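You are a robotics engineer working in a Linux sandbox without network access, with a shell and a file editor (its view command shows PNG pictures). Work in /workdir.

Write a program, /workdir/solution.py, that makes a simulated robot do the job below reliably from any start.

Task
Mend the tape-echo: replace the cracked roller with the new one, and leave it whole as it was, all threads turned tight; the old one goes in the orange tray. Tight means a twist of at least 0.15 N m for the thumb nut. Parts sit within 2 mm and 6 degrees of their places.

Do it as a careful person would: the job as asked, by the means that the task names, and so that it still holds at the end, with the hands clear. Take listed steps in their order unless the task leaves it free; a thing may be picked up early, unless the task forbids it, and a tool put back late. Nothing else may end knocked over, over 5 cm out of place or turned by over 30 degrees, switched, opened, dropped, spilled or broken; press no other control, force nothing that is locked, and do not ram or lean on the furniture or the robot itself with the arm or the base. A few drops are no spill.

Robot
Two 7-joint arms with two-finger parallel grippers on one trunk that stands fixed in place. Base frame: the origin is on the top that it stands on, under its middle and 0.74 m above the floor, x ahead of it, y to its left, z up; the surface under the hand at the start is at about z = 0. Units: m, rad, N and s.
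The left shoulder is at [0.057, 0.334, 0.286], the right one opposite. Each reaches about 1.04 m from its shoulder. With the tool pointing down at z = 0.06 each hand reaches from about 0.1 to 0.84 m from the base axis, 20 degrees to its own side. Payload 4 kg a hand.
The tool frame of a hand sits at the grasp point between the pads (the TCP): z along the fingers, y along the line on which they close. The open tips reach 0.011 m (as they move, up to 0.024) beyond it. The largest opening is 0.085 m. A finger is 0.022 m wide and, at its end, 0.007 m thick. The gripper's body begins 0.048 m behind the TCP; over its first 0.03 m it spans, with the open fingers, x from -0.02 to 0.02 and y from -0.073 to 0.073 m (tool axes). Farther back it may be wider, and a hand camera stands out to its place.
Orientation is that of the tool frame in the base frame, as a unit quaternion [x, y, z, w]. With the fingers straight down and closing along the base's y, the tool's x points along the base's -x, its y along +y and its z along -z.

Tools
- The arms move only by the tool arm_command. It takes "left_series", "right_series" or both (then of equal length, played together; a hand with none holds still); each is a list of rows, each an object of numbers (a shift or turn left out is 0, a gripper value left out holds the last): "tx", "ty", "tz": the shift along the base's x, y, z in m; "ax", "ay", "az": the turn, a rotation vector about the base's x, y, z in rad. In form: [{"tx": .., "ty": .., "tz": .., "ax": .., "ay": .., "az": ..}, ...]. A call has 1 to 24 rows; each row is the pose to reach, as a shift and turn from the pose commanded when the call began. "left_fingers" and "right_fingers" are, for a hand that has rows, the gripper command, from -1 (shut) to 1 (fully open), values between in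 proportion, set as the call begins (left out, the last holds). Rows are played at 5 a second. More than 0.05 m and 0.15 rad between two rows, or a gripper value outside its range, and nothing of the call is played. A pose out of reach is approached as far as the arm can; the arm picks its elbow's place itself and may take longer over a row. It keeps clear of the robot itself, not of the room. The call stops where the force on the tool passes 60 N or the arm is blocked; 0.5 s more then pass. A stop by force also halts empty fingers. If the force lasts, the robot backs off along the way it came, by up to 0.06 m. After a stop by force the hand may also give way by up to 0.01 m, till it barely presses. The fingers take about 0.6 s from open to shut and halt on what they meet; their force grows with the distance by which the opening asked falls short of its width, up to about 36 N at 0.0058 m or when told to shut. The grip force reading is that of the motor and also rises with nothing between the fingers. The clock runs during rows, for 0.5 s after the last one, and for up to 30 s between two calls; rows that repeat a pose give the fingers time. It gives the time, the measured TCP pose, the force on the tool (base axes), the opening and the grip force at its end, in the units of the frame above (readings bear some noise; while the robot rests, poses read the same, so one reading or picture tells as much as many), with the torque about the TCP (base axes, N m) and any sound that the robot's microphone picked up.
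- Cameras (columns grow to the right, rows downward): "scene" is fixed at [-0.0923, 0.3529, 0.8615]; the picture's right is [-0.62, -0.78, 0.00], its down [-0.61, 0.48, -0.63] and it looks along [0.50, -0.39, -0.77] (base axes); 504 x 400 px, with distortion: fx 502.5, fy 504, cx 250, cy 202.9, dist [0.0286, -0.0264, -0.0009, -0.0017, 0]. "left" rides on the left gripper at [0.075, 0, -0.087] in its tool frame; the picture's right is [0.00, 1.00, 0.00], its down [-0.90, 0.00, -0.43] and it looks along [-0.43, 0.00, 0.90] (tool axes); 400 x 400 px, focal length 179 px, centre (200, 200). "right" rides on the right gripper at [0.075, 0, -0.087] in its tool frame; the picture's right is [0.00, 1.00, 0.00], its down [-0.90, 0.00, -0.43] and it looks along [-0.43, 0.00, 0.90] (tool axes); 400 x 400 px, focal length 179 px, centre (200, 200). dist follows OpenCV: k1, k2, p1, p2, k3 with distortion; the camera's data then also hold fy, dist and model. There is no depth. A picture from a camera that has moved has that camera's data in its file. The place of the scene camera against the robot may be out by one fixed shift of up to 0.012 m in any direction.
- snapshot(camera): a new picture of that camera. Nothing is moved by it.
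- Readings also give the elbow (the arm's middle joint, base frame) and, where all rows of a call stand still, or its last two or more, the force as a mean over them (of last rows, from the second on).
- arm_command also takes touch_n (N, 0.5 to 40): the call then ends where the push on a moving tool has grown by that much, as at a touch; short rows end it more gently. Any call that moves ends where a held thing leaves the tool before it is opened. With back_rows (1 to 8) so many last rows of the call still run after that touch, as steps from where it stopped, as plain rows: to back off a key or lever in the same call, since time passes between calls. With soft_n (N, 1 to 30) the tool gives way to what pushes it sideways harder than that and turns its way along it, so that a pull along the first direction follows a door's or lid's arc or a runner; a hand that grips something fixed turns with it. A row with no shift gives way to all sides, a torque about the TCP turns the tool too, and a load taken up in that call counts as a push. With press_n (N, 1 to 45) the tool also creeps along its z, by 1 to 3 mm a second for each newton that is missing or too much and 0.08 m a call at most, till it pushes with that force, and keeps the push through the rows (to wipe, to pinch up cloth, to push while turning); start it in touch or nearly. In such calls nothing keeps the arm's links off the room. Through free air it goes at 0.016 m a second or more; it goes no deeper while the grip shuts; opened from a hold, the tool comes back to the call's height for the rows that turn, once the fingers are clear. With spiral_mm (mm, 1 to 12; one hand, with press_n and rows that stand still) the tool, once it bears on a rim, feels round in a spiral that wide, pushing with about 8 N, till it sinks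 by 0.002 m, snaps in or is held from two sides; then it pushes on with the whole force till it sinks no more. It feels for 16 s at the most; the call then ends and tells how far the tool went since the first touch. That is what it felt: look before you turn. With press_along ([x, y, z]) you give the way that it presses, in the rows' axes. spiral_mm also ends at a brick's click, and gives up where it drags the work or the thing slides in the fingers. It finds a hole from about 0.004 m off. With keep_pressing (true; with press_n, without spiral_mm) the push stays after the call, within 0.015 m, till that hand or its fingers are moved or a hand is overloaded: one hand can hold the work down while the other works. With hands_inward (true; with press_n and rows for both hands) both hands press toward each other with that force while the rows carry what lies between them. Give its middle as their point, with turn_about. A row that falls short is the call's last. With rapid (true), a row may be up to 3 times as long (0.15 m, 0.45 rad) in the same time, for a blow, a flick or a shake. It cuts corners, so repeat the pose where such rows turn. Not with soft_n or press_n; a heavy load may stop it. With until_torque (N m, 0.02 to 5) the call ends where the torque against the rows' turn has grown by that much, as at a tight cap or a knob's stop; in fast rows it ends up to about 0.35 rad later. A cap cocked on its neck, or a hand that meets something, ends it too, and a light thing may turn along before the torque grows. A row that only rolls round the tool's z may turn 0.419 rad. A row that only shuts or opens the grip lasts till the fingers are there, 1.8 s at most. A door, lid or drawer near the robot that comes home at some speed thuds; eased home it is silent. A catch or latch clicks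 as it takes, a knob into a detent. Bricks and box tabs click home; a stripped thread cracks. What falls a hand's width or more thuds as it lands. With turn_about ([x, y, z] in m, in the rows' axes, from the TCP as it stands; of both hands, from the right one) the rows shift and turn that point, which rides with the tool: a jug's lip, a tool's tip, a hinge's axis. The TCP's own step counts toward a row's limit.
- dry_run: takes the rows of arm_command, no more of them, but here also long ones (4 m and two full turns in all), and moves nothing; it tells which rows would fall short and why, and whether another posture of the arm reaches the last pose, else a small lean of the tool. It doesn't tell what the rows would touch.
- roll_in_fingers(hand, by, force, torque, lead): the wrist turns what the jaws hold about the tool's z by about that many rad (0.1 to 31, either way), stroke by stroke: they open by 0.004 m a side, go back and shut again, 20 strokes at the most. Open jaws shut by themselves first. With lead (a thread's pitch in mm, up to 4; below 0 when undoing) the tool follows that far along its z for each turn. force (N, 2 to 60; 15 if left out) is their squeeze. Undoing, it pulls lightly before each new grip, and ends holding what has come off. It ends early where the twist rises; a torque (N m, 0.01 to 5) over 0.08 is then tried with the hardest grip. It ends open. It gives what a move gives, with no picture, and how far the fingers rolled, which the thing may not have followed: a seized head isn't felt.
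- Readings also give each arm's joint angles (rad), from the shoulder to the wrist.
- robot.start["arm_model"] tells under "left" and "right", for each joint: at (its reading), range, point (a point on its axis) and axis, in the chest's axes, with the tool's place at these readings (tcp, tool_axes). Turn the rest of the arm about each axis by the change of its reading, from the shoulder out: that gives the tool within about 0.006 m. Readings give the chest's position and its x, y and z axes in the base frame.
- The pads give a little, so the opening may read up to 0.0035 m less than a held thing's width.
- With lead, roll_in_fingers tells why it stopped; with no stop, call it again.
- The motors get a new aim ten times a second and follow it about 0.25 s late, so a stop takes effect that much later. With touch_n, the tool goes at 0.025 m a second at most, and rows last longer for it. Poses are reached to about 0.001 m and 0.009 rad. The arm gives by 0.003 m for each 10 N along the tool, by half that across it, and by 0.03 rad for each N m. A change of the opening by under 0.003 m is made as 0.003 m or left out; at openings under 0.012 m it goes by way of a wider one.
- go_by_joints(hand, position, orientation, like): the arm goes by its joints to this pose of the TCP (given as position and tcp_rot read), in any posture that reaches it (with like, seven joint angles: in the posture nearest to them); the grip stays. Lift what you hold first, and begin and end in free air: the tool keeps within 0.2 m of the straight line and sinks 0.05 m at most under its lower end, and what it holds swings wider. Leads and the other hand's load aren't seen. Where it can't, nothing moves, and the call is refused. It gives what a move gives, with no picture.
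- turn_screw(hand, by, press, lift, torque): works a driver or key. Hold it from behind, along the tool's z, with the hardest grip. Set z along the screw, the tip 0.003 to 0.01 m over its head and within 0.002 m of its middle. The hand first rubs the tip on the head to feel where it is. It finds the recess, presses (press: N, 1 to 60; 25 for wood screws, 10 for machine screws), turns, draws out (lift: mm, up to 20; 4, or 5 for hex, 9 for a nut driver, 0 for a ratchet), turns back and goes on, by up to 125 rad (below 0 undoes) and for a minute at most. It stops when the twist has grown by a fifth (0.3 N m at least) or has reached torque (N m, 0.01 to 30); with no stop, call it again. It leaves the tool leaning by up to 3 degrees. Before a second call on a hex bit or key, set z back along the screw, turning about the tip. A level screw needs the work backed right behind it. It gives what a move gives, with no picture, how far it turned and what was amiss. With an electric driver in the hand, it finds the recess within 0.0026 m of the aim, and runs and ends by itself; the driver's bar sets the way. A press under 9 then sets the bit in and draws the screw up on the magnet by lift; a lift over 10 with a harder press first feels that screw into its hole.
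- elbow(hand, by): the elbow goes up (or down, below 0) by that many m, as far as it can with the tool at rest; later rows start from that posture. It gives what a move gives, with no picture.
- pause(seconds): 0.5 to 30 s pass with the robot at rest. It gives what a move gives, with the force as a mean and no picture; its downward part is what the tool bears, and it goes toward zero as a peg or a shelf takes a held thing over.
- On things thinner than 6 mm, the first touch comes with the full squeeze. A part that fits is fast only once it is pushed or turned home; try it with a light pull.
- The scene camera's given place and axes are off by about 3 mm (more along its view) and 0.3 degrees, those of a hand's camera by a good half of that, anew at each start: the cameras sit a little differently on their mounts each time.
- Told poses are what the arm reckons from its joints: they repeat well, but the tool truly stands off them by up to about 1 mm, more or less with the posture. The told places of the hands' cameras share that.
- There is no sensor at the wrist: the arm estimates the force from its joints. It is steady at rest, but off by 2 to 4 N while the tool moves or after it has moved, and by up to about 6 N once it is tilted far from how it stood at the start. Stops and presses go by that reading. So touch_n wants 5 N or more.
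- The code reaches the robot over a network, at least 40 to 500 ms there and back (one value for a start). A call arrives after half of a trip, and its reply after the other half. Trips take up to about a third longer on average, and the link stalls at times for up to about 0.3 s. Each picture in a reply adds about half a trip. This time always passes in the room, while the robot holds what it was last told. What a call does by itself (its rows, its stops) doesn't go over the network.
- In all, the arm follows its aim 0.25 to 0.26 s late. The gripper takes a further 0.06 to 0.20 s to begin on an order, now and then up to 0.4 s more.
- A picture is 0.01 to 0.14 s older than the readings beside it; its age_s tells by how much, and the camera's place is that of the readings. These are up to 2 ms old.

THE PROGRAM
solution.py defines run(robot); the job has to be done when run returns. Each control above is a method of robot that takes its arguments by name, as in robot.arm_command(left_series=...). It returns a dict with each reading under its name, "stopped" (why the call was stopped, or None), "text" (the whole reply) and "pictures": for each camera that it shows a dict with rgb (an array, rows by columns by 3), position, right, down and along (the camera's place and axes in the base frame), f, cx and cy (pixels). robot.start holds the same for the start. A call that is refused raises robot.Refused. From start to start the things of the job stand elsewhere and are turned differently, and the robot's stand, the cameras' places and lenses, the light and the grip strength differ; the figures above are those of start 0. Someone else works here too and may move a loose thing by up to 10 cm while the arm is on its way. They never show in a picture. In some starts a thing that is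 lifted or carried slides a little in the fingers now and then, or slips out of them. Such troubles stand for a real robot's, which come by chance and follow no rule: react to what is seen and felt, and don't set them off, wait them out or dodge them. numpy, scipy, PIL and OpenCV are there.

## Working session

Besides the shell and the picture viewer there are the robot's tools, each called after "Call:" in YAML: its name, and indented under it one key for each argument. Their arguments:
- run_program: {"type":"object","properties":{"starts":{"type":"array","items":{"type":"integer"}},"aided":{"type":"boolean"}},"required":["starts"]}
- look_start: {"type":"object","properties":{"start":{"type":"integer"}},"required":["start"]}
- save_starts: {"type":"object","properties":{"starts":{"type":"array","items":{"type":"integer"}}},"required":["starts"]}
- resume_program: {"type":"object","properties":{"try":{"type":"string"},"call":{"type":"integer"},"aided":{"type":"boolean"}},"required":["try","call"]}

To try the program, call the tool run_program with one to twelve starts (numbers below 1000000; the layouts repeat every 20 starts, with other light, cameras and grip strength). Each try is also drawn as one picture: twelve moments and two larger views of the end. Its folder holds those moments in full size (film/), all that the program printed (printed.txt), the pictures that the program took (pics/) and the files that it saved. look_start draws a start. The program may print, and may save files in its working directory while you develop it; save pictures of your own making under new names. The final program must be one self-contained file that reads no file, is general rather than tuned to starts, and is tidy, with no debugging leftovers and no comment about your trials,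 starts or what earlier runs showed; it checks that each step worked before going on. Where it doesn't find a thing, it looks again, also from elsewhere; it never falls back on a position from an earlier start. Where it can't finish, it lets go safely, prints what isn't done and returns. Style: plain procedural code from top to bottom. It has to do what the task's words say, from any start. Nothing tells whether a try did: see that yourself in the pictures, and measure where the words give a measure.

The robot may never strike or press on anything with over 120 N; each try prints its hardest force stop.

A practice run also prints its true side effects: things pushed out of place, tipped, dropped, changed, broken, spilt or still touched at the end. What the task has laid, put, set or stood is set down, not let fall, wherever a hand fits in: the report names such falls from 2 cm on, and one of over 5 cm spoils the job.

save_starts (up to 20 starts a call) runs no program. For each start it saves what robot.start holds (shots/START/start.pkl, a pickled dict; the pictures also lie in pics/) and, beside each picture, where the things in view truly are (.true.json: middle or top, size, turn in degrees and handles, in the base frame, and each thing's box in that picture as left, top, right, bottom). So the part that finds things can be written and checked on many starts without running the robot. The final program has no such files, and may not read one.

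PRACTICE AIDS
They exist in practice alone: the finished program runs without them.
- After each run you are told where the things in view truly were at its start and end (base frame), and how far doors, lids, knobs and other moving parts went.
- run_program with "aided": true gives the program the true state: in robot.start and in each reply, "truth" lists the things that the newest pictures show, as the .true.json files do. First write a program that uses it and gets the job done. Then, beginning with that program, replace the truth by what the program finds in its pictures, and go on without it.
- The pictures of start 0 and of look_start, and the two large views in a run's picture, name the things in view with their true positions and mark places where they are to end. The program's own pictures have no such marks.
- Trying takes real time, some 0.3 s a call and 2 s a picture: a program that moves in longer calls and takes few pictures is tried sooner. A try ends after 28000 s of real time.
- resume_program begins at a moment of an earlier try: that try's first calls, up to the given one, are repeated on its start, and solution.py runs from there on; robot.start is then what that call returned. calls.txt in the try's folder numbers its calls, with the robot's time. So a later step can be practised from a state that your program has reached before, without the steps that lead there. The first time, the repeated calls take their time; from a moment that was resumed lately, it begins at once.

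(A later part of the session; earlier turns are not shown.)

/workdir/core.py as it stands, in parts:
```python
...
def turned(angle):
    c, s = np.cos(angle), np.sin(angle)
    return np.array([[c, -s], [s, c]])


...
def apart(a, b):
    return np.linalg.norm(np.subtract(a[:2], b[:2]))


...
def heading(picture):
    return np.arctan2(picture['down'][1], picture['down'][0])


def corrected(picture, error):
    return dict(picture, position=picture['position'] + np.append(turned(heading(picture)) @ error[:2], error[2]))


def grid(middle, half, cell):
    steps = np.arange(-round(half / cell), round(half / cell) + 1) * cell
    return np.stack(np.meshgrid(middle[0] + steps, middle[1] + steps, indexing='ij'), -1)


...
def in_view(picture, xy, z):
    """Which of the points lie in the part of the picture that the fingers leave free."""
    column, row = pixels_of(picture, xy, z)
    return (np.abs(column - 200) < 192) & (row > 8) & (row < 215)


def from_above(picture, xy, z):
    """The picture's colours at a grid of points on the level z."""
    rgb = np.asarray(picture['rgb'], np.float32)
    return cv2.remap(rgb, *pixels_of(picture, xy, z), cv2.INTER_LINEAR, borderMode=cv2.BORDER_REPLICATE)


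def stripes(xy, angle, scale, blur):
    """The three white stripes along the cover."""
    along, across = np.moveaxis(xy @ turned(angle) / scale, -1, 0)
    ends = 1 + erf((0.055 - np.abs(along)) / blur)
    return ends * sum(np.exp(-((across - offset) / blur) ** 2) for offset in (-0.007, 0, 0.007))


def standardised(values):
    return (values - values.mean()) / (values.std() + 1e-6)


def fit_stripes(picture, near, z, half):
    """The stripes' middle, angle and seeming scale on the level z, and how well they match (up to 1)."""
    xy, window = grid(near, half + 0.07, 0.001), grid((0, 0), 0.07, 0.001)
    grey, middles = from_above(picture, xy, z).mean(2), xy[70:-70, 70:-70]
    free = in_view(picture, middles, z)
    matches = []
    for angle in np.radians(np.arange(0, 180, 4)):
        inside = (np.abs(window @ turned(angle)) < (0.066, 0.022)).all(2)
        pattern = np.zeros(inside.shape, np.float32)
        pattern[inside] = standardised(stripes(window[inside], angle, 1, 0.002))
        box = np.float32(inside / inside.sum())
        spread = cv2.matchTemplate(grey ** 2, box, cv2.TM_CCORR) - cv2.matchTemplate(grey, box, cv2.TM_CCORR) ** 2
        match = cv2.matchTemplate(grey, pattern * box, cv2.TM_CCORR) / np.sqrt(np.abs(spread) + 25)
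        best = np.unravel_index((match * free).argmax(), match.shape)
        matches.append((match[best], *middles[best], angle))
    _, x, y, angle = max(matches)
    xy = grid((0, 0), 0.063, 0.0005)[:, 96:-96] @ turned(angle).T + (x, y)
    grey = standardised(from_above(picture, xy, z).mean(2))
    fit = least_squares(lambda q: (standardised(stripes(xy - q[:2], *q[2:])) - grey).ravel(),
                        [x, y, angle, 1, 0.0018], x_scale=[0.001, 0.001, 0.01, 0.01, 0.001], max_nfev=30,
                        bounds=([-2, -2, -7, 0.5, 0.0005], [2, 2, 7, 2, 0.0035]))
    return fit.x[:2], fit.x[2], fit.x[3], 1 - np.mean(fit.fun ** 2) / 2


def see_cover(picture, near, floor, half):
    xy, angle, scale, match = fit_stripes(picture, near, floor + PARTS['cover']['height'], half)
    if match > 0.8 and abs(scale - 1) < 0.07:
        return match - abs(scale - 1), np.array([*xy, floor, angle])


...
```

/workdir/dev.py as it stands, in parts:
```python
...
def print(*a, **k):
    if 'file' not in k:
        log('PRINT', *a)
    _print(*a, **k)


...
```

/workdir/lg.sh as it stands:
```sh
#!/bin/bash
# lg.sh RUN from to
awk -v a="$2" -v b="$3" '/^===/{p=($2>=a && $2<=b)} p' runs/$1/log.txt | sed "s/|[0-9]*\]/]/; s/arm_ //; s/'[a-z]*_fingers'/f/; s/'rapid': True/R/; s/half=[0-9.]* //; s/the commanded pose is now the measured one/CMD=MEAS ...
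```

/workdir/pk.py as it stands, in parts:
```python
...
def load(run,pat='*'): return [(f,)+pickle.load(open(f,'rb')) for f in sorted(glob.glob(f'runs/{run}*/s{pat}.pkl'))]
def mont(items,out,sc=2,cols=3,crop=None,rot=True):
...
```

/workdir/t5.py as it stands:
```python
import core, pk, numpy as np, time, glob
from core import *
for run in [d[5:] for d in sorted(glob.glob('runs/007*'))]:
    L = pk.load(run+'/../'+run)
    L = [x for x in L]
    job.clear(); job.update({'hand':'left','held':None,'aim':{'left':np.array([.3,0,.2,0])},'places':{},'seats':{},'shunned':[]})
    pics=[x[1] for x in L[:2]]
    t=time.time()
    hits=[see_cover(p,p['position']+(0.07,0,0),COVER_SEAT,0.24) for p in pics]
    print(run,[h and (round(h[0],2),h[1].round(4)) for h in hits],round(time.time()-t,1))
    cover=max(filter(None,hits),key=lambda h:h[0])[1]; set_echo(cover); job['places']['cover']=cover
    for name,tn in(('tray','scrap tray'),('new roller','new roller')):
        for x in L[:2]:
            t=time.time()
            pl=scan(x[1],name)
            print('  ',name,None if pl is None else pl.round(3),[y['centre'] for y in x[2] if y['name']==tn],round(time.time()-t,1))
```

View /workdir/runs/012_start28/film.png

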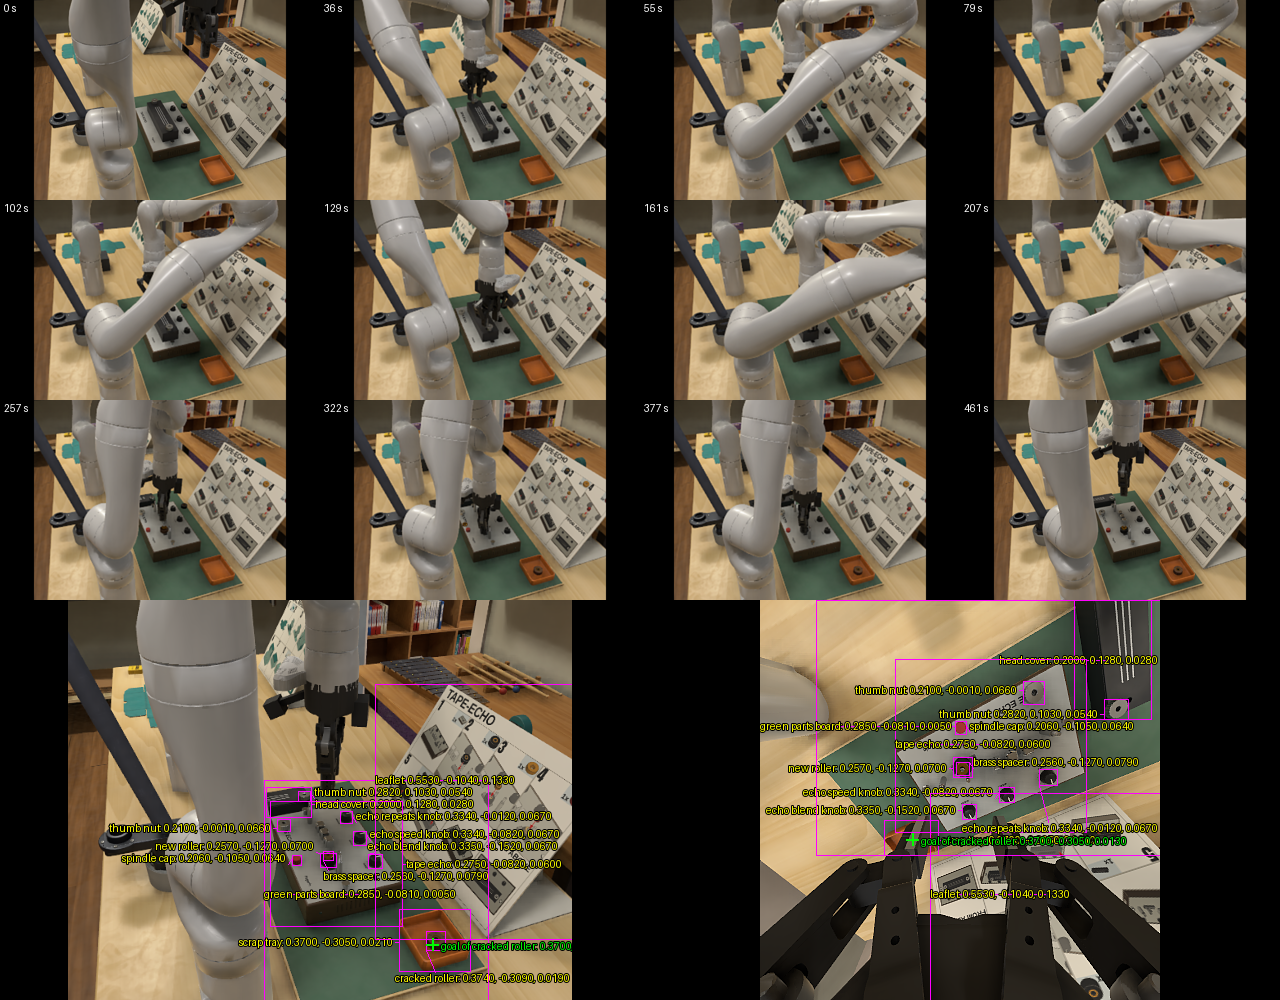

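```bash
cd /workdir; ./lg.sh 012_start28 2 5 200
```

```text
=== 2 measure the echo (after call 9)
10 [21.5] r n8 [0.2617,-0.0796,0.1601] y=-180.1 l=0.1 F=[0.1,0.3,-1.2] g=0.0853 ff=0.1 {R,f: 1.0} 
12 [23.2] r n4 [0.2622,-0.0797,0.1608] y=-89.6 l=0.3 F=[-0.2,0.4,0.2] g=0.0853 ff=0.0 {R,f: 1.0} 
14 [25.1] r n4 [0.2615,-0.08,0.1601] y=-0.1 l=0.4 F=[1.7,-1.6,1.2] g=0.0853 ff=0.0 {R,f: 1.0} 
=== 3 take the left nut off (after call 15)
16 [29.6] r n2 [0.262,-0.003,0.1568] y=0.2 l=0.4 F=[-0.9,-1.5,-1.2] g=0.0407 ff=0.0 {f: -0.06} 
   SEE s006 left nut floors=[0.098] -> [0.2643,-0.0015,0.098,0.0] [0.46] err=[1.3,-3.5] true=([0.263,0.002,0.105],0) 0.0s
18 [30.5] r n1 [0.2645,-0.002,0.1568] y=-0.3 l=0.3 F=[-0.5,-1.1,-1.5] g=0.0407 ff=0.1 {f: -0.06} 
   SEE s007 left nut floors=[0.098] -> [0.2635,-0.0015,0.098,0.0] [0.44] err=[0.5,-3.5] true=([0.263,0.002,0.105],0) 0.0s
20 [34.5] r n11 [0.2627,-0.0006,0.1498] y=-243.2 l=0.1 F=[0.8,-1.9,0.3] g=0.0407 ff=0.1 {R} 
21 [35.7] r n1 [0.2634,-0.0019,0.1436] y=-243.1 l=0.1 F=[0.3,-1.1,-0.2] g=0.0357 ff=0.2 {f: -0.15} 
22 [37.3] r n5 [0.2635,-0.0016,0.1241] y=-243.1 l=0.3 F=[-0.8,-2.2,0.2] g=0.0357 ff=0.0 {'touch_n': 10} 
23 [38.6] r n2 [0.2639,-0.0011,0.1244] y=-243.1 l=0.5 F=[0.9,-1.4,0.2] g=0.0239 ff=43.8 {f: -1.0} 
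24 [43.7] r n16 [0.2628,-0.0013,0.1253] y=78.2 l=0.0 F=[0.5,0.7,2.0] g=0.0239 ff=43.9 {R,f: -1.0} 
25 [49.0] r n16 [0.2638,-0.0016,0.1251] y=-243.0 l=0.4 F=[-1.1,-1.6,-0.3] g=0.0357 ff=0.0 {R,f: -0.15} 
26 [49.8] r n1 [0.2636,-0.0017,0.125] y=-242.7 l=0.3 F=[-0.7,-1.8,0.1] g=0.0357 ff=0.1  
27 [55.4] r n16 [0.2629,-0.0013,0.1263] y=77.8 l=0.2 F=[-2.5,0.1,-0.3] g=0.0235 ff=44.0 {R,f: -1.0} 
28 [60.7] r n16 [0.263,-0.001,0.1265] y=-243.3 l=0.4 F=[-0.2,-1.6,1.3] g=0.0363 ff=0.0 {R,f: -0.15} 
29 [61.7] r n1 [0.2639,-0.0014,0.1261] y=-243.0 l=0.5 F=[-0.2,-1.6,0.9] g=0.0363 ff=0.2  
30 [67.3] r n16 [0.263,-0.0014,0.1274] y=78.1 l=0.3 F=[-2.4,-1.4,1.4] g=0.0231 ff=43.9 {R,f: -1.0} 
31 [72.7] r n16 [0.2637,-0.0011,0.1268] y=-243.1 l=0.3 F=[-0.4,-1.7,-0.1] g=0.0363 ff=0.1 {R,f: -0.15} 
32 [73.5] r n1 [0.2637,-0.0012,0.1267] y=-243.1 l=0.3 F=[-0.2,-1.6,0.3] g=0.0363 ff=0.1  
33 [79.0] r n16 [0.263,-0.0009,0.1281] y=78.2 l=0.1 F=[-3.0,-0.3,-0.2] g=0.0235 ff=44.1 {R,f: -1.0} 
34 [84.5] r n16 [0.2637,-0.0011,0.1277] y=-242.9 l=0.5 F=[-0.6,-0.1,0.1] g=0.0363 ff=0.3 {R,f: -0.15} 
35 [85.2] r n1 [0.2637,-0.0012,0.1277] y=-242.9 l=0.4 F=[-0.8,0.1,0.4] g=0.0363 ff=0.0  
36 [90.8] r n16 [0.2629,-0.0014,0.1291] y=78.1 l=0.2 F=[-3.6,-1.7,-0.3] g=0.0239 ff=43.7 {R,f: -1.0} 
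37 [96.2] r n16 [0.2637,-0.0013,0.1285] y=-243.3 l=0.5 F=[1.2,-1.1,1.6] g=0.0357 ff=0.1 {R,f: -0.15} 
38 [97.0] r n1 [0.2636,-0.0017,0.1283] y=-243.0 l=0.4 F=[1.1,-1.1,1.8] g=0.0357 ff=0.1  
39 [102.5] r n16 [0.2631,-0.0014,0.1294] y=78.4 l=0.1 F=[-3.3,-1.4,0.0] g=0.0231 ff=43.8 {R,f: -1.0} 
40 [107.9] r n16 [0.2639,-0.0007,0.1296] y=-243.3 l=0.4 F=[0.3,-1.9,0.0] g=0.0363 ff=0.1 {R,f: -0.15} 
41 [108.7] r n1 [0.2636,-0.0017,0.1297] y=-243.0 l=0.3 F=[0.7,-2.2,0.2] g=0.0363 ff=0.0  
42 [114.1] r n16 [0.2632,-0.0009,0.1306] y=78.1 l=0.2 F=[0.8,-1.1,1.1] g=0.0235 ff=43.8 {R,f: -1.0} 
43 [115.3] r n3 [0.2637,-0.0012,0.1352] y=78.0 l=0.1 F=[1.5,-0.1,-0.1] g=0.0235 ff=43.7 {'touch_n': 8} 
44 [116.0] r n1 [0.2632,-0.0014,0.148] y=78.0 l=0.5 F=[0.9,-1.5,0.7] g=0.0235 ff=43.7  
45 [117.6] r n4 [0.2082,-0.0005,0.1477] y=-0.1 l=0.2 F=[-0.5,-1.9,-0.2] g=0.0235 ff=44.1 {R} 
46 [118.4] r n1 [0.2076,-0.0,0.1034] y=-0.1 l=0.1 F=[-0.6,-1.5,1.7] g=0.0235 ff=44.0  
47 [120.4] r n7 [0.2079,-0.0,0.0857] y=-0.1 l=0.0 F=[0.3,-0.9,0.7] g=0.0235 ff=43.9 {'touch_n': 7} ["stopped in row 7 (right hand): the force on the tool changed by as much as was asked; the commanded
48 [121.5] r n2 [0.2079,-0.0,0.0857] y=-0.1 l=0.0 F=[0.9,-0.7,0.0] g=0.0363 ff=0.0 {f: -0.15} 
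49 [122.3] r n1 [0.2074,0.0001,0.1156] y=-0.1 l=0.1 F=[0.8,-0.3,-0.2] g=0.0363 ff=0.1  
=== 4 take the right nut off (after call 49)
50 [123.1] r n1 [0.2082,-0.0007,0.157] y=-0.1 l=0.1 F=[1.9,-2.2,-0.7] g=0.0363 ff=0.1  
51 [124.5] r n4 [0.2614,-0.1672,0.157] y=-0.0 l=0.3 F=[-0.2,-0.2,0.1] g=0.0403 ff=0.2 {f: -0.06} 
   SEE s008 right nut floors=[0.098] -> [0.2636,-0.1671,0.098,0.0] [0.47] err=[0.6,-4.1] true=([0.263,-0.163,0.105],0) 0.0s
53 [125.4] r n1 [0.2636,-0.1668,0.1571] y=-0.1 l=0.3 F=[-0.1,-1.0,0.3] g=0.0403 ff=0.0 {f: -0.06} 
   SEE s009 right nut floors=[0.098] -> [0.2632,-0.1663,0.098,0.0] [0.46] err=[0.2,-3.3] true=([0.263,-0.163,0.105],0) 0.0s
55 [129.4] r n11 [0.2634,-0.1665,0.1497] y=-243.1 l=0.3 F=[1.2,-1.5,0.6] g=0.0403 ff=0.1 {R} 
56 [130.6] r n1 [0.2634,-0.166,0.1442] y=-243.0 l=0.3 F=[0.4,-1.2,0.5] g=0.0363 ff=0.0 {f: -0.15} 
57 [132.4] r n6 [0.2634,-0.1664,0.1238] y=-243.0 l=0.3 F=[-0.8,-3.0,0.5] g=0.0363 ff=0.0 {'touch_n': 10} 
58 [133.8] r n2 [0.2642,-0.1662,0.1237] y=-243.0 l=0.3 F=[2.2,-1.5,0.5] g=0.0239 ff=44.3 {f: -1.0} 
59 [138.7] r n16 [0.2633,-0.1669,0.1251] y=78.2 l=0.1 F=[-2.2,-3.6,2.0] g=0.0239 ff=44.1 {R,f: -1.0} 
60 [143.9] r n16 [0.2631,-0.1662,0.1246] y=-243.1 l=0.1 F=[-0.5,-1.1,0.3] g=0.0357 ff=0.0 {R,f: -0.15} 
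61 [144.7] r n1 [0.2634,-0.1665,0.1247] y=-242.8 l=0.1 F=[-0.5,-1.0,0.1] g=0.0357 ff=0.0  
62 [149.9] r n16 [0.2636,-0.1661,0.1259] y=78.2 l=0.2 F=[-2.5,-1.4,2.8] g=0.0235 ff=43.6 {R,f: -1.0} 
63 [155.2] r n16 [0.2631,-0.1654,0.1258] y=-243.3 l=0.2 F=[2.4,-1.3,-0.4] g=0.0363 ff=0.1 {R,f: -0.15} 
64 [156.0] r n1 [0.2634,-0.1656,0.1259] y=-243.1 l=0.2 F=[2.8,-1.0,-0.1] g=0.0363 ff=0.1  
65 [161.4] r n16 [0.2639,-0.1654,0.1273] y=78.1 l=0.4 F=[1.4,2.1,1.1] g=0.0231 ff=43.6 {R,f: -1.0} 
66 [166.9] r n16 [0.2636,-0.1659,0.1271] y=-243.3 l=0.2 F=[0.7,0.3,0.9] g=0.0363 ff=0.1 {R,f: -0.15} 
67 [167.7] r n1 [0.2632,-0.166,0.1272] y=-242.9 l=0.3 F=[0.9,-0.1,1.3] g=0.0363 ff=0.0  
68 [173.2] r n16 [0.2638,-0.1657,0.1285] y=78.1 l=0.2 F=[1.6,1.1,4.2] g=0.0235 ff=43.8 {R,f: -1.0} 
69 [178.4] r n16 [0.2632,-0.1659,0.1281] y=-243.1 l=0.3 F=[-0.7,-2.4,-0.3] g=0.0363 ff=0.2 {R,f: -0.15} 
70 [179.2] r n1 [0.2633,-0.1662,0.128] y=-242.8 l=0.3 F=[-0.6,-2.5,-0.3] g=0.0363 ff=0.0  
71 [184.7] r n16 [0.2638,-0.1656,0.1294] y=78.0 l=0.3 F=[2.4,-1.6,3.8] g=0.0239 ff=43.5 {R,f: -1.0} 
72 [189.9] r n16 [0.2634,-0.1662,0.1283] y=-243.2 l=0.3 F=[0.3,-1.6,0.9] g=0.0357 ff=0.0 {R,f: -0.15} 
73 [190.7] r n1 [0.2636,-0.166,0.1286] y=-242.9 l=0.2 F=[-0.2,-1.3,1.0] g=0.0357 ff=0.0  
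74 [195.9] r n16 [0.2638,-0.1656,0.1299] y=77.7 l=0.3 F=[2.7,2.6,0.2] g=0.0231 ff=44.1 {R,f: -1.0} 
75 [201.1] r n16 [0.2636,-0.1658,0.1297] y=-243.2 l=0.1 F=[1.4,-0.8,0.0] g=0.0363 ff=0.0 {R,f: -0.15} 
76 [201.9] r n1 [0.2634,-0.1661,0.1296] y=-243.0 l=0.1 F=[0.8,-1.0,-0.4] g=0.0363 ff=0.1  
77 [207.5] r n16 [0.2638,-0.1659,0.1307] y=78.1 l=0.3 F=[2.9,0.1,2.3] g=0.0235 ff=44.3 {R,f: -1.0} 
78 [208.6] r n3 [0.2636,-0.1661,0.1354] y=78.0 l=0.2 F=[0.9,-1.8,0.3] g=0.0235 ff=43.9 {'touch_n': 8} 
79 [209.5] r n1 [0.2633,-0.1667,0.1482] y=78.1 l=0.1 F=[0.0,-3.5,-0.8] g=0.0235 ff=43.9  
80 [211.0] r n4 [0.2378,-0.1648,0.1476] y=-0.0 l=0.3 F=[-0.8,-1.3,0.3] g=0.0235 ff=43.9 {R} 
81 [211.7] r n1 [0.2373,-0.1654,0.1418] y=0.0 l=0.2 F=[-0.8,-1.2,1.4] g=0.0235 ff=43.7  
82 [213.7] r n7 [0.2371,-0.1651,0.1239] y=0.0 l=0.3 F=[-1.1,-0.3,0.1] g=0.0235 ff=44.1 {'touch_n': 7} ["stopped in row 7 (right hand): the force on the tool changed by as much as was asked; the comman
83 [215.0] r n2 [0.2381,-0.1657,0.124] y=0.0 l=0.5 F=[-1.3,0.4,-0.2] g=0.0363 ff=0.0 {f: -0.15} 
84 [215.8] r n1 [0.238,-0.1657,0.1544] y=-0.0 l=0.5 F=[1.5,-0.7,-0.9] g=0.0363 ff=0.1  
=== 5 take the cover off (after call 84)
85 [216.6] r n1 [0.237,-0.1652,0.1593] y=0.0 l=0.3 F=[1.0,-1.1,-1.1] g=0.0363 ff=0.0  
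86 [218.5] r n4 [0.2619,-0.0847,0.1597] y=-90.3 l=0.4 F=[1.4,-2.2,1.9] g=0.0853 ff=0.0 {R,f: 1.0} 
   SEE s010 cover floors=[0.06] -> [0.2602,-0.0836,0.06,1.5767] [] err=[-3.8,-1.6] true=([0.264,-0.082,0.079],3) 0.3s
88 [219.6] r n1 [0.2605,-0.0836,0.1601] y=-89.5 l=0.4 F=[0.9,-0.9,1.7] g=0.0853 ff=0.0 {f: 1.0} 
   SEE s011 cover floors=[0.06] -> [0.2602,-0.0836,0.06,1.5759] [] err=[-3.8,-1.6] true=([0.264,-0.082,0.079],3) 0.3s
90 [220.8] r n1 [0.2606,-0.0835,0.16] y=-89.5 l=0.5 F=[0.5,-0.5,1.5] g=0.0853 ff=0.0 {f: 1.0} 
   SEE s012 cover floors=[0.06] -> [0.2601,-0.0834,0.06,1.5767] [] err=[-3.9,-1.4] true=([0.264,-0.082,0.079],3) 0.3s
92 [222.0] r n1 [0.2599,-0.0832,0.16] y=-89.5 l=0.6 F=[1.3,-0.8,1.0] g=0.0853 ff=0.1 {f: 1.0} 
   SEE s013 cover floors=[0.06] -> [0.2597,-0.0837,0.06,1.5762] [] err=[-4.3,-1.7] true=([0.264,-0.082,0.079],3) 0.3s
94 [223.7] r n1 [0.26,-0.0835,0.1165] y=-90.0 l=0.5 F=[0.9,-1.0,-0.4] g=0.0743 ff=0.0 {f: 0.74} 
95 [225.4] r n6 [0.2599,-0.0836,0.096] y=-89.5 l=0.4 F=[0.2,-3.0,1.8] g=0.0743 ff=0.1 {'touch_n': 10} 
96 [227.1] r n2 [0.2621,-0.0833,0.0965] y=-89.7 l=0.2 F=[3.3,-2.4,1.8] g=0.0565 ff=43.4 {f: -1.0} 
97 [228.3] r n3 [0.2593,-0.084,0.1236] y=-89.7 l=0.2 F=[0.9,-2.1,-0.9] g=0.0565 ff=43.8  
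98 [229.0] r n1 [0.2599,-0.0842,0.1585] y=-89.7 l=0.2 F=[-0.1,-1.8,-2.0] g=0.0565 ff=43.9  
99 [230.6] r n5 [0.2004,0.1263,0.1574] y=0.5 l=0.2 F=[0.8,-1.4,-2.0] g=0.0565 ff=44.2 {R} 
100 [231.8] r n3 [0.2018,0.1258,0.0625] y=0.0 l=0.4 F=[-0.5,-0.8,0.4] g=0.0565 ff=43.7  
101 [233.9] r n7 [0.201,0.1268,0.0455] y=0.6 l=0.4 F=[0.1,-0.8,-1.3] g=0.0565 ff=43.0 {'touch_n': 7} ["stopped in row 7 (right hand): the force on the tool changed by as much as was asked; the command
102 [235.2] r n2 [0.201,0.1269,0.0455] y=0.1 l=0.2 F=[-0.5,0.1,0.8] g=0.0743 ff=0.1 {f: 0.74} 
103 [236.0] r n1 [0.2013,0.1262,0.0759] y=0.1 l=0.0 F=[-0.4,0.7,0.8] g=0.0743 ff=0.1  
```

```bash
cd /workdir; cat > t7.py <<'E'
import core, pk, numpy as np, time, glob, sys
from core import *
for run in sys.argv[1:]:
    L=pk.load(run+'/../'+run)
    T=[t for t in L[3][2] if t['name']=='head cover'][0]['centre']
    print(run, T, 'error', L[5][3]['job']['camera error'], L[5][3]['job']['echo'])
    for x in L[2:5]:
        xy,a,s,m=fit_stripes(x[1],np.array(T),0.098,0.015)
        print('  ',np.degrees(heading(x[1])).round(1),((xy-T[:2])*1000).round(1),np.degrees(a).round(2),round(s,4),round(m,3),x[1]['age_s'])
E
python3 t7.py 012_start20 012_start28 012_start22 012_start37
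```

```text
012_start20 [0.263, 0.02, 0.079] error {'left': array([7.85477212e-04, 3.02174840e-05, 1.13589714e-03]), 'right': array([0., 0., 0.])} [0.27530678 0.01974811 0.00549673]
   179.9 [ 1.5 -0.3] 90.33 0.9946 0.908 0.049
   89.8 [ 0.8 -1.3] 90.34 0.9944 0.959 0.046
   -0.4 [-1.3 -0.3] 90.27 0.9923 0.97 0.031
012_start28 [0.263, -0.08, 0.079] error {'left': array([0., 0., 0.]), 'right': array([ 0.00151169, -0.00403902,  0.00145222])} [ 0.27375911 -0.08510877 -0.00165409]
   179.8 [  1.2 -11.1] 89.88 0.9871 0.831 0.051
   -89.8 [ 0.4 -0.6] 89.87 0.9961 0.917 0.039
   -0.2 [-1.4 -0.8] 89.96 0.9943 0.956 0.043
012_start22 [0.263, 0.12, 0.079] error {'left': array([-0.00134656, -0.00229302,  0.00246509]), 'right': array([0., 0., 0.])} [ 0.27512663  0.11801352 -0.00292819]
   -180.0 [ 0.1 -5.3] 89.72 0.9834 0.882 0.128
   89.6 [-1.2 -0.9] 89.91 0.9887 0.955 0.134
   -0.3 [-0.7  0.3] 89.87 0.984 0.975 0.116
012_start37 [0.313, 0.07, 0.079] error {'left': array([ 0.000907  , -0.00084903, -0.00268366]), 'right': array([0., 0., 0.])} [0.32556983 0.06794026 0.00218753]
   179.6 [ 0.2 -5.8] 90.1 1.0145 0.875 0.038
   89.5 [ 0.3 -1. ] 90.15 1.0201 0.948 0.053
   -0.2 [ 0.3 -1.4] 90.14 1.0204 0.967 0.035
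```

```bash
cd /workdir; python3 - <<'E'
import pk,numpy as np
items=[]
for run in ['012_start28','012_start22']:
    L=pk.load(run+'/../'+run)
    for x in L[2:5]:
        items.append((x[0][-8:],x[1]['rgb']))
L=pk.load('007_start8/../007_start8')
for x in L[3:6]:
    items.append((x[0][-18:],x[1]['rgb'])); print(x[1]['position'],x[3]['right_position'])
pk.mont(items,'v/a.png',sc=1.1,cols=3)
E
```

```text
[ 0.1878 -0.0793  0.2472] [0.2624, -0.0799, 0.1595]
[ 0.2638 -0.0052  0.2477] [0.2631, -0.0807, 0.1602]
[ 0.3388 -0.0803  0.2483] [0.2628, -0.0798, 0.1604]
```

View /workdir/v/a.png

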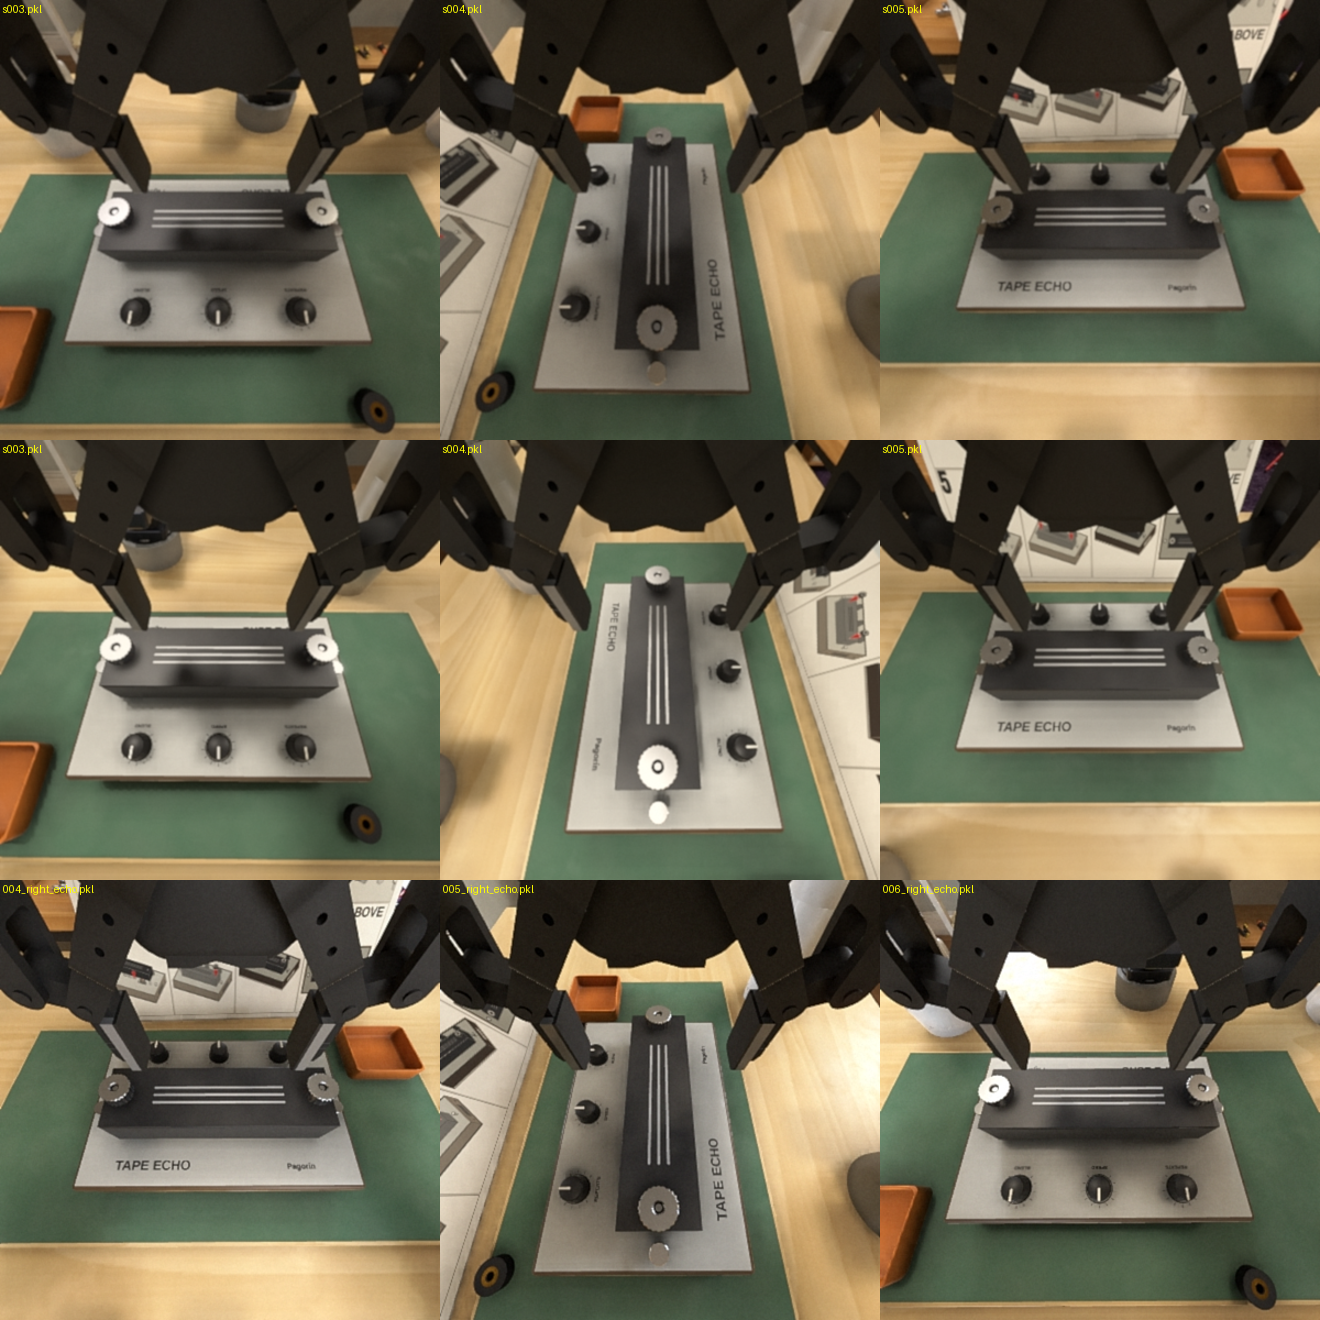

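```bash
cd /workdir; python3 - <<'E'
s=open('core.py').read()
a=s.index('def fit_stripes'); b=s.index('def see_cover')
s=s[:a]+'''def light_lines(picture, xy, z):
    """What is light and narrower than 7 mm, at a grid of points on the level z."""
    size = round(0.0035 / apart(xy[0, 0], xy[0, 1])) * 2 + 1
    return cv2.morphologyEx(from_above(picture, xy, z).mean(2), cv2.MORPH_TOPHAT, np.ones((size, size), np.uint8))


def fit_stripes(picture, near, z, half):
    """The stripes' middle, angle and seeming scale on the level z, and how well they match (up to 1)."""
    xy, window = grid(near, half + 0.07, 0.001), grid((0, 0), 0.07, 0.001)
    lines, middles = light_lines(picture, xy, z), xy[70:-70, 70:-70]
    free = in_view(picture, middles, z)
    matches = []
    for angle in np.radians(np.arange(0, 180, 3)):
        inside = (np.abs(window @ turned(angle)) < (0.064, 0.016)).all(2)
        pattern = np.zeros(inside.shape, np.float32)
        pattern[inside] = standardised(stripes(window[inside], angle, 1, 0.002))
        box = np.float32(inside / inside.sum())
        spread = cv2.matchTemplate(lines ** 2, box, cv2.TM_CCORR) - cv2.matchTemplate(lines, box, cv2.TM_CCORR) ** 2
        match = cv2.matchTemplate(lines, pattern * box, cv2.TM_CCORR) / np.sqrt(np.abs(spread) + 25)
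        best = np.unravel_index((match * free).argmax(), match.shape)
        matches.append((match[best], *middles[best], angle))
    guess = [*max(matches)[1:], 1, 0.0018]
    for _ in range(2):
        xy = grid((0, 0), 0.063, 0.0005)[:, 96:-96] @ turned(guess[2]).T + guess[:2]
        lines = standardised(light_lines(picture, xy, z))
        fit = least_squares(lambda q: (standardised(stripes(xy - q[:2], *q[2:])) - lines).ravel(), guess,
                            bounds=([-2, -2, -7, 0.5, 0.0005], [2, 2, 7, 2, 0.0035]),
                            x_scale=[0.001, 0.001, 0.01, 0.01, 0.001], max_nfev=30)
        guess = fit.x
    return fit.x[:2], fit.x[2], fit.x[3], 1 - np.mean(fit.fun ** 2) / 2


'''+s[b:]
open('core.py','w').write(s)
E
cat > t7.py <<'E'
import core, pk, numpy as np, time, glob, sys
from core import *
for d in sorted(glob.glob('runs/007*')+glob.glob('runs/01[2-9]*')):
    run=d[5:]
    L=pk.load(run+'/../'+run); L=L[3:6] if run<'010' else L[2:5][::-1]
    T=[t for t in L[1][2] if t['name']=='head cover'][0]['centre']
    pictures=[x[1] for x in L]; z=0.098; error=np.zeros(3)
    for _ in range(3):
        middles, angles, scales, matches = zip(*[fit_stripes(corrected(p, error), np.array(T), z, 0.015) for p in pictures])
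        system = np.vstack([np.hstack([np.eye(2), -turned(heading(p))]) for p in pictures])
        solution = np.linalg.lstsq(system, np.ravel(middles), rcond=None)[0]
        error += [*solution[2:], (pictures[0]['position'][2] - z) * (2 / (scales[0] + scales[2]) - 1)]
    print(run,'err',(error*1000).round(1),'mid',((solution[:2]-T[:2])*1000).round(1),'res',((np.array(middles)-solution[:2])*1000).round(1).tolist(),np.degrees(angles).round(2),np.round(matches,2),np.round(scales,3))
E
time python3 t7.py;  python3 t5.py | sed 's/np.float64//g; s/array//g' | grep 007
```

```text
007_start1 err [-0.9 -0.6 -0.1] mid [-0.2 -0.8] res [[0.0, 0.0], [-0.1, 0.0], [0.0, -0.0]] [90.22 90.13 90.19] [0.99 0.99 0.98] [1.005 1.007 0.995]
007_start11 err [-0.4 -0.  -1.7] mid [-0.3  0.2] res [[-0.0, 0.2], [-0.1, -0.2], [0.2, 0.0]] [90.11 90.07 90.22] [0.98 0.97 0.97] [1.001 1.001 0.999]
007_start12 err [ 1.1 -0.6  0.4] mid [-0.1  0.1] res [[0.0, -0.0], [-0.0, 0.0], [0.0, 0.0]] [89.83 89.74 89.88] [0.98 0.97 0.97] [0.995 1.002 1.005]
007_start14 err [0.  0.3 1.5] mid [-0.4 -0.3] res [[-0.1, -0.0], [0.0, 0.1], [0.0, -0.1]] [89.99 90.   90.01] [0.98 0.96 0.97] [1.001 1.002 0.999]
007_start16 err [-1.  -0.1 -0.5] mid [-0.4 -0.5] res [[0.0, -0.1], [0.0, 0.1], [-0.1, -0.0]] [89.98 89.97 89.86] [0.99 0.99 0.98] [1.001 1.    0.999]
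007_start17 err [ 3.9  2.5 -1.6] mid [-0.   0.4] res [[0.0, 0.1], [0.1, -0.2], [-0.1, 0.0]] [89.79 89.86 89.89] [0.99 0.97 0.98] [1.003 1.003 0.997]
007_start2 err [ 0.6 -0.6 -1.1] mid [0.1 0.7] res [[0.2, 0.1], [-0.1, -0.2], [-0.1, 0.2]] [90.39 90.18 90.45] [0.99 0.98 0.98] [1.001 0.994 0.999]
007_start3 err [-1.   3.1  2.3] mid [-0.1  0.3] res [[0.1, -0.0], [-0.2, -0.1], [0.0, 0.1]] [90.05 89.94 90.06] [0.99 0.98 0.99] [1.003 0.997 0.997]
007_start4 err [ 1.  -1.9  0.4] mid [0.2 0.2] res [[0.3, 0.3], [0.0, -0.6], [-0.3, 0.3]] [90.1  90.07 90.21] [0.99 0.98 0.98] [0.999 0.998 1.001]
007_start6 err [-0.1  0.5 -2.2] mid [-0.4 -0.3] res [[-0.0, 0.0], [0.0, -0.0], [-0.0, -0.0]] [90.   90.03 89.99] [0.99 0.97 0.99] [0.999 1.    1.001]
007_start7 err [ 0.1  0.8 -1.1] mid [-0.3  0. ] res [[0.2, 0.1], [-0.1, -0.4], [-0.1, 0.2]] [90.08 89.96 90.07] [0.99 0.96 0.98] [1.004 0.999 0.996]
007_start8 err [ 0.1 -0.6 -1.4] mid [ 1.  -0.2] res [[-0.1, 0.1], [0.0, -0.1], [0.1, 0.1]] [90.   89.99 90.03] [0.99 0.99 0.99] [0.999 1.003 1.001]
012_start20 err [1.1 0.4 0.8] mid [0.2 0.5] res [[-0.0, 0.1], [0.2, -0.1], [-0.1, -0.0]] [90.27 90.34 90.34] [0.99 0.97 0.98] [1.    0.998 1.   ]
012_start22 err [-0.5 -0.6  2. ] mid [-0.4  0.1] res [[0.3, 0.1], [-0.2, -0.4], [-0.1, 0.3]] [89.87 89.9  89.72] [0.99 0.97 0.98] [1.    1.002 1.   ]
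012_start28 err [ 1.  -0.6  0.5] mid [-0.1 -0.7] res [[-0.1, 0.1], [-0.1, -0.2], [0.1, 0.1]] [89.96 89.88 89.88] [0.99 0.98 0.98] [1.003 1.004 0.997]
012_start37 err [ 1.5  0.2 -3.1] mid [ 0.2 -0.6] res [[0.0, -0.0], [-0.1, -0.0], [0.0, 0.0]] [90.14 90.15 90.1 ] [0.99 0.96 0.98] [1.001 1.    0.999]
007_start1 [((0.99), ([ 0.2629, -0.0285,  0.06  ,  1.5705])), ((0.98), ([ 0.2629, -0.0306,  0.06  ,  1.5725]))] 2.2
007_start11 [((0.97), ([ 0.313 , -0.078 ,  0.06  ,  1.5718])), ((0.96), ([ 0.3129, -0.0803,  0.06  ,  1.5725]))] 2.0
007_start12 [((0.97), ([0.311 , 0.0709, 0.06  , 1.5678])), ((0.96), ([0.3135, 0.0746, 0.06  , 1.5698]))] 2.1
007_start14 [((0.96), ([0.312 , 0.0694, 0.06  , 1.5723])), ((0.96), ([0.3126, 0.0694, 0.06  , 1.5716]))] 2.3
007_start16 [((0.97), ([ 0.3097, -0.0299,  0.06  ,  1.5664])), ((0.97), ([ 0.314 , -0.0304,  0.06  ,  1.5706]))] 2.4
007_start17 [((0.97), ([0.3089, 0.068 , 0.06  , 1.5673])), ((0.97), ([0.3152, 0.0752, 0.06  , 1.5656]))] 2.0
007_start2 [((0.98), ([0.2634, 0.1203, 0.06  , 1.5788])), ((0.95), ([0.263 , 0.1177, 0.06  , 1.5691]))] 2.6
007_start3 [((0.97), ([0.2649, 0.0672, 0.06  , 1.5748])), ((0.97), ([0.2627, 0.0719, 0.06  , 1.5708]))] 2.2
007_start4 [((0.96), ([0.3123, 0.0724, 0.06  , 1.5747])), ((0.97), ([0.3123, 0.0733, 0.06  , 1.5722]))] 2.2
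007_start6 [((0.98), ([0.3135, 0.0685, 0.06  , 1.5714])), ((0.95), ([0.3128, 0.0735, 0.06  , 1.5698]))] 2.2
007_start7 [((0.98), ([0.3126, 0.0684, 0.06  , 1.5696])), ((0.96), ([0.3131, 0.0701, 0.06  , 1.5701]))] 2.1
007_start8 [((0.96), ([ 0.262 , -0.0824,  0.06  ,  1.5693])), ((0.98), ([ 0.2638, -0.0795,  0.06  ,  1.572 ]))] 2.3
real	0m52.383s
user	1m14.766s
sys	0m0.351s
```

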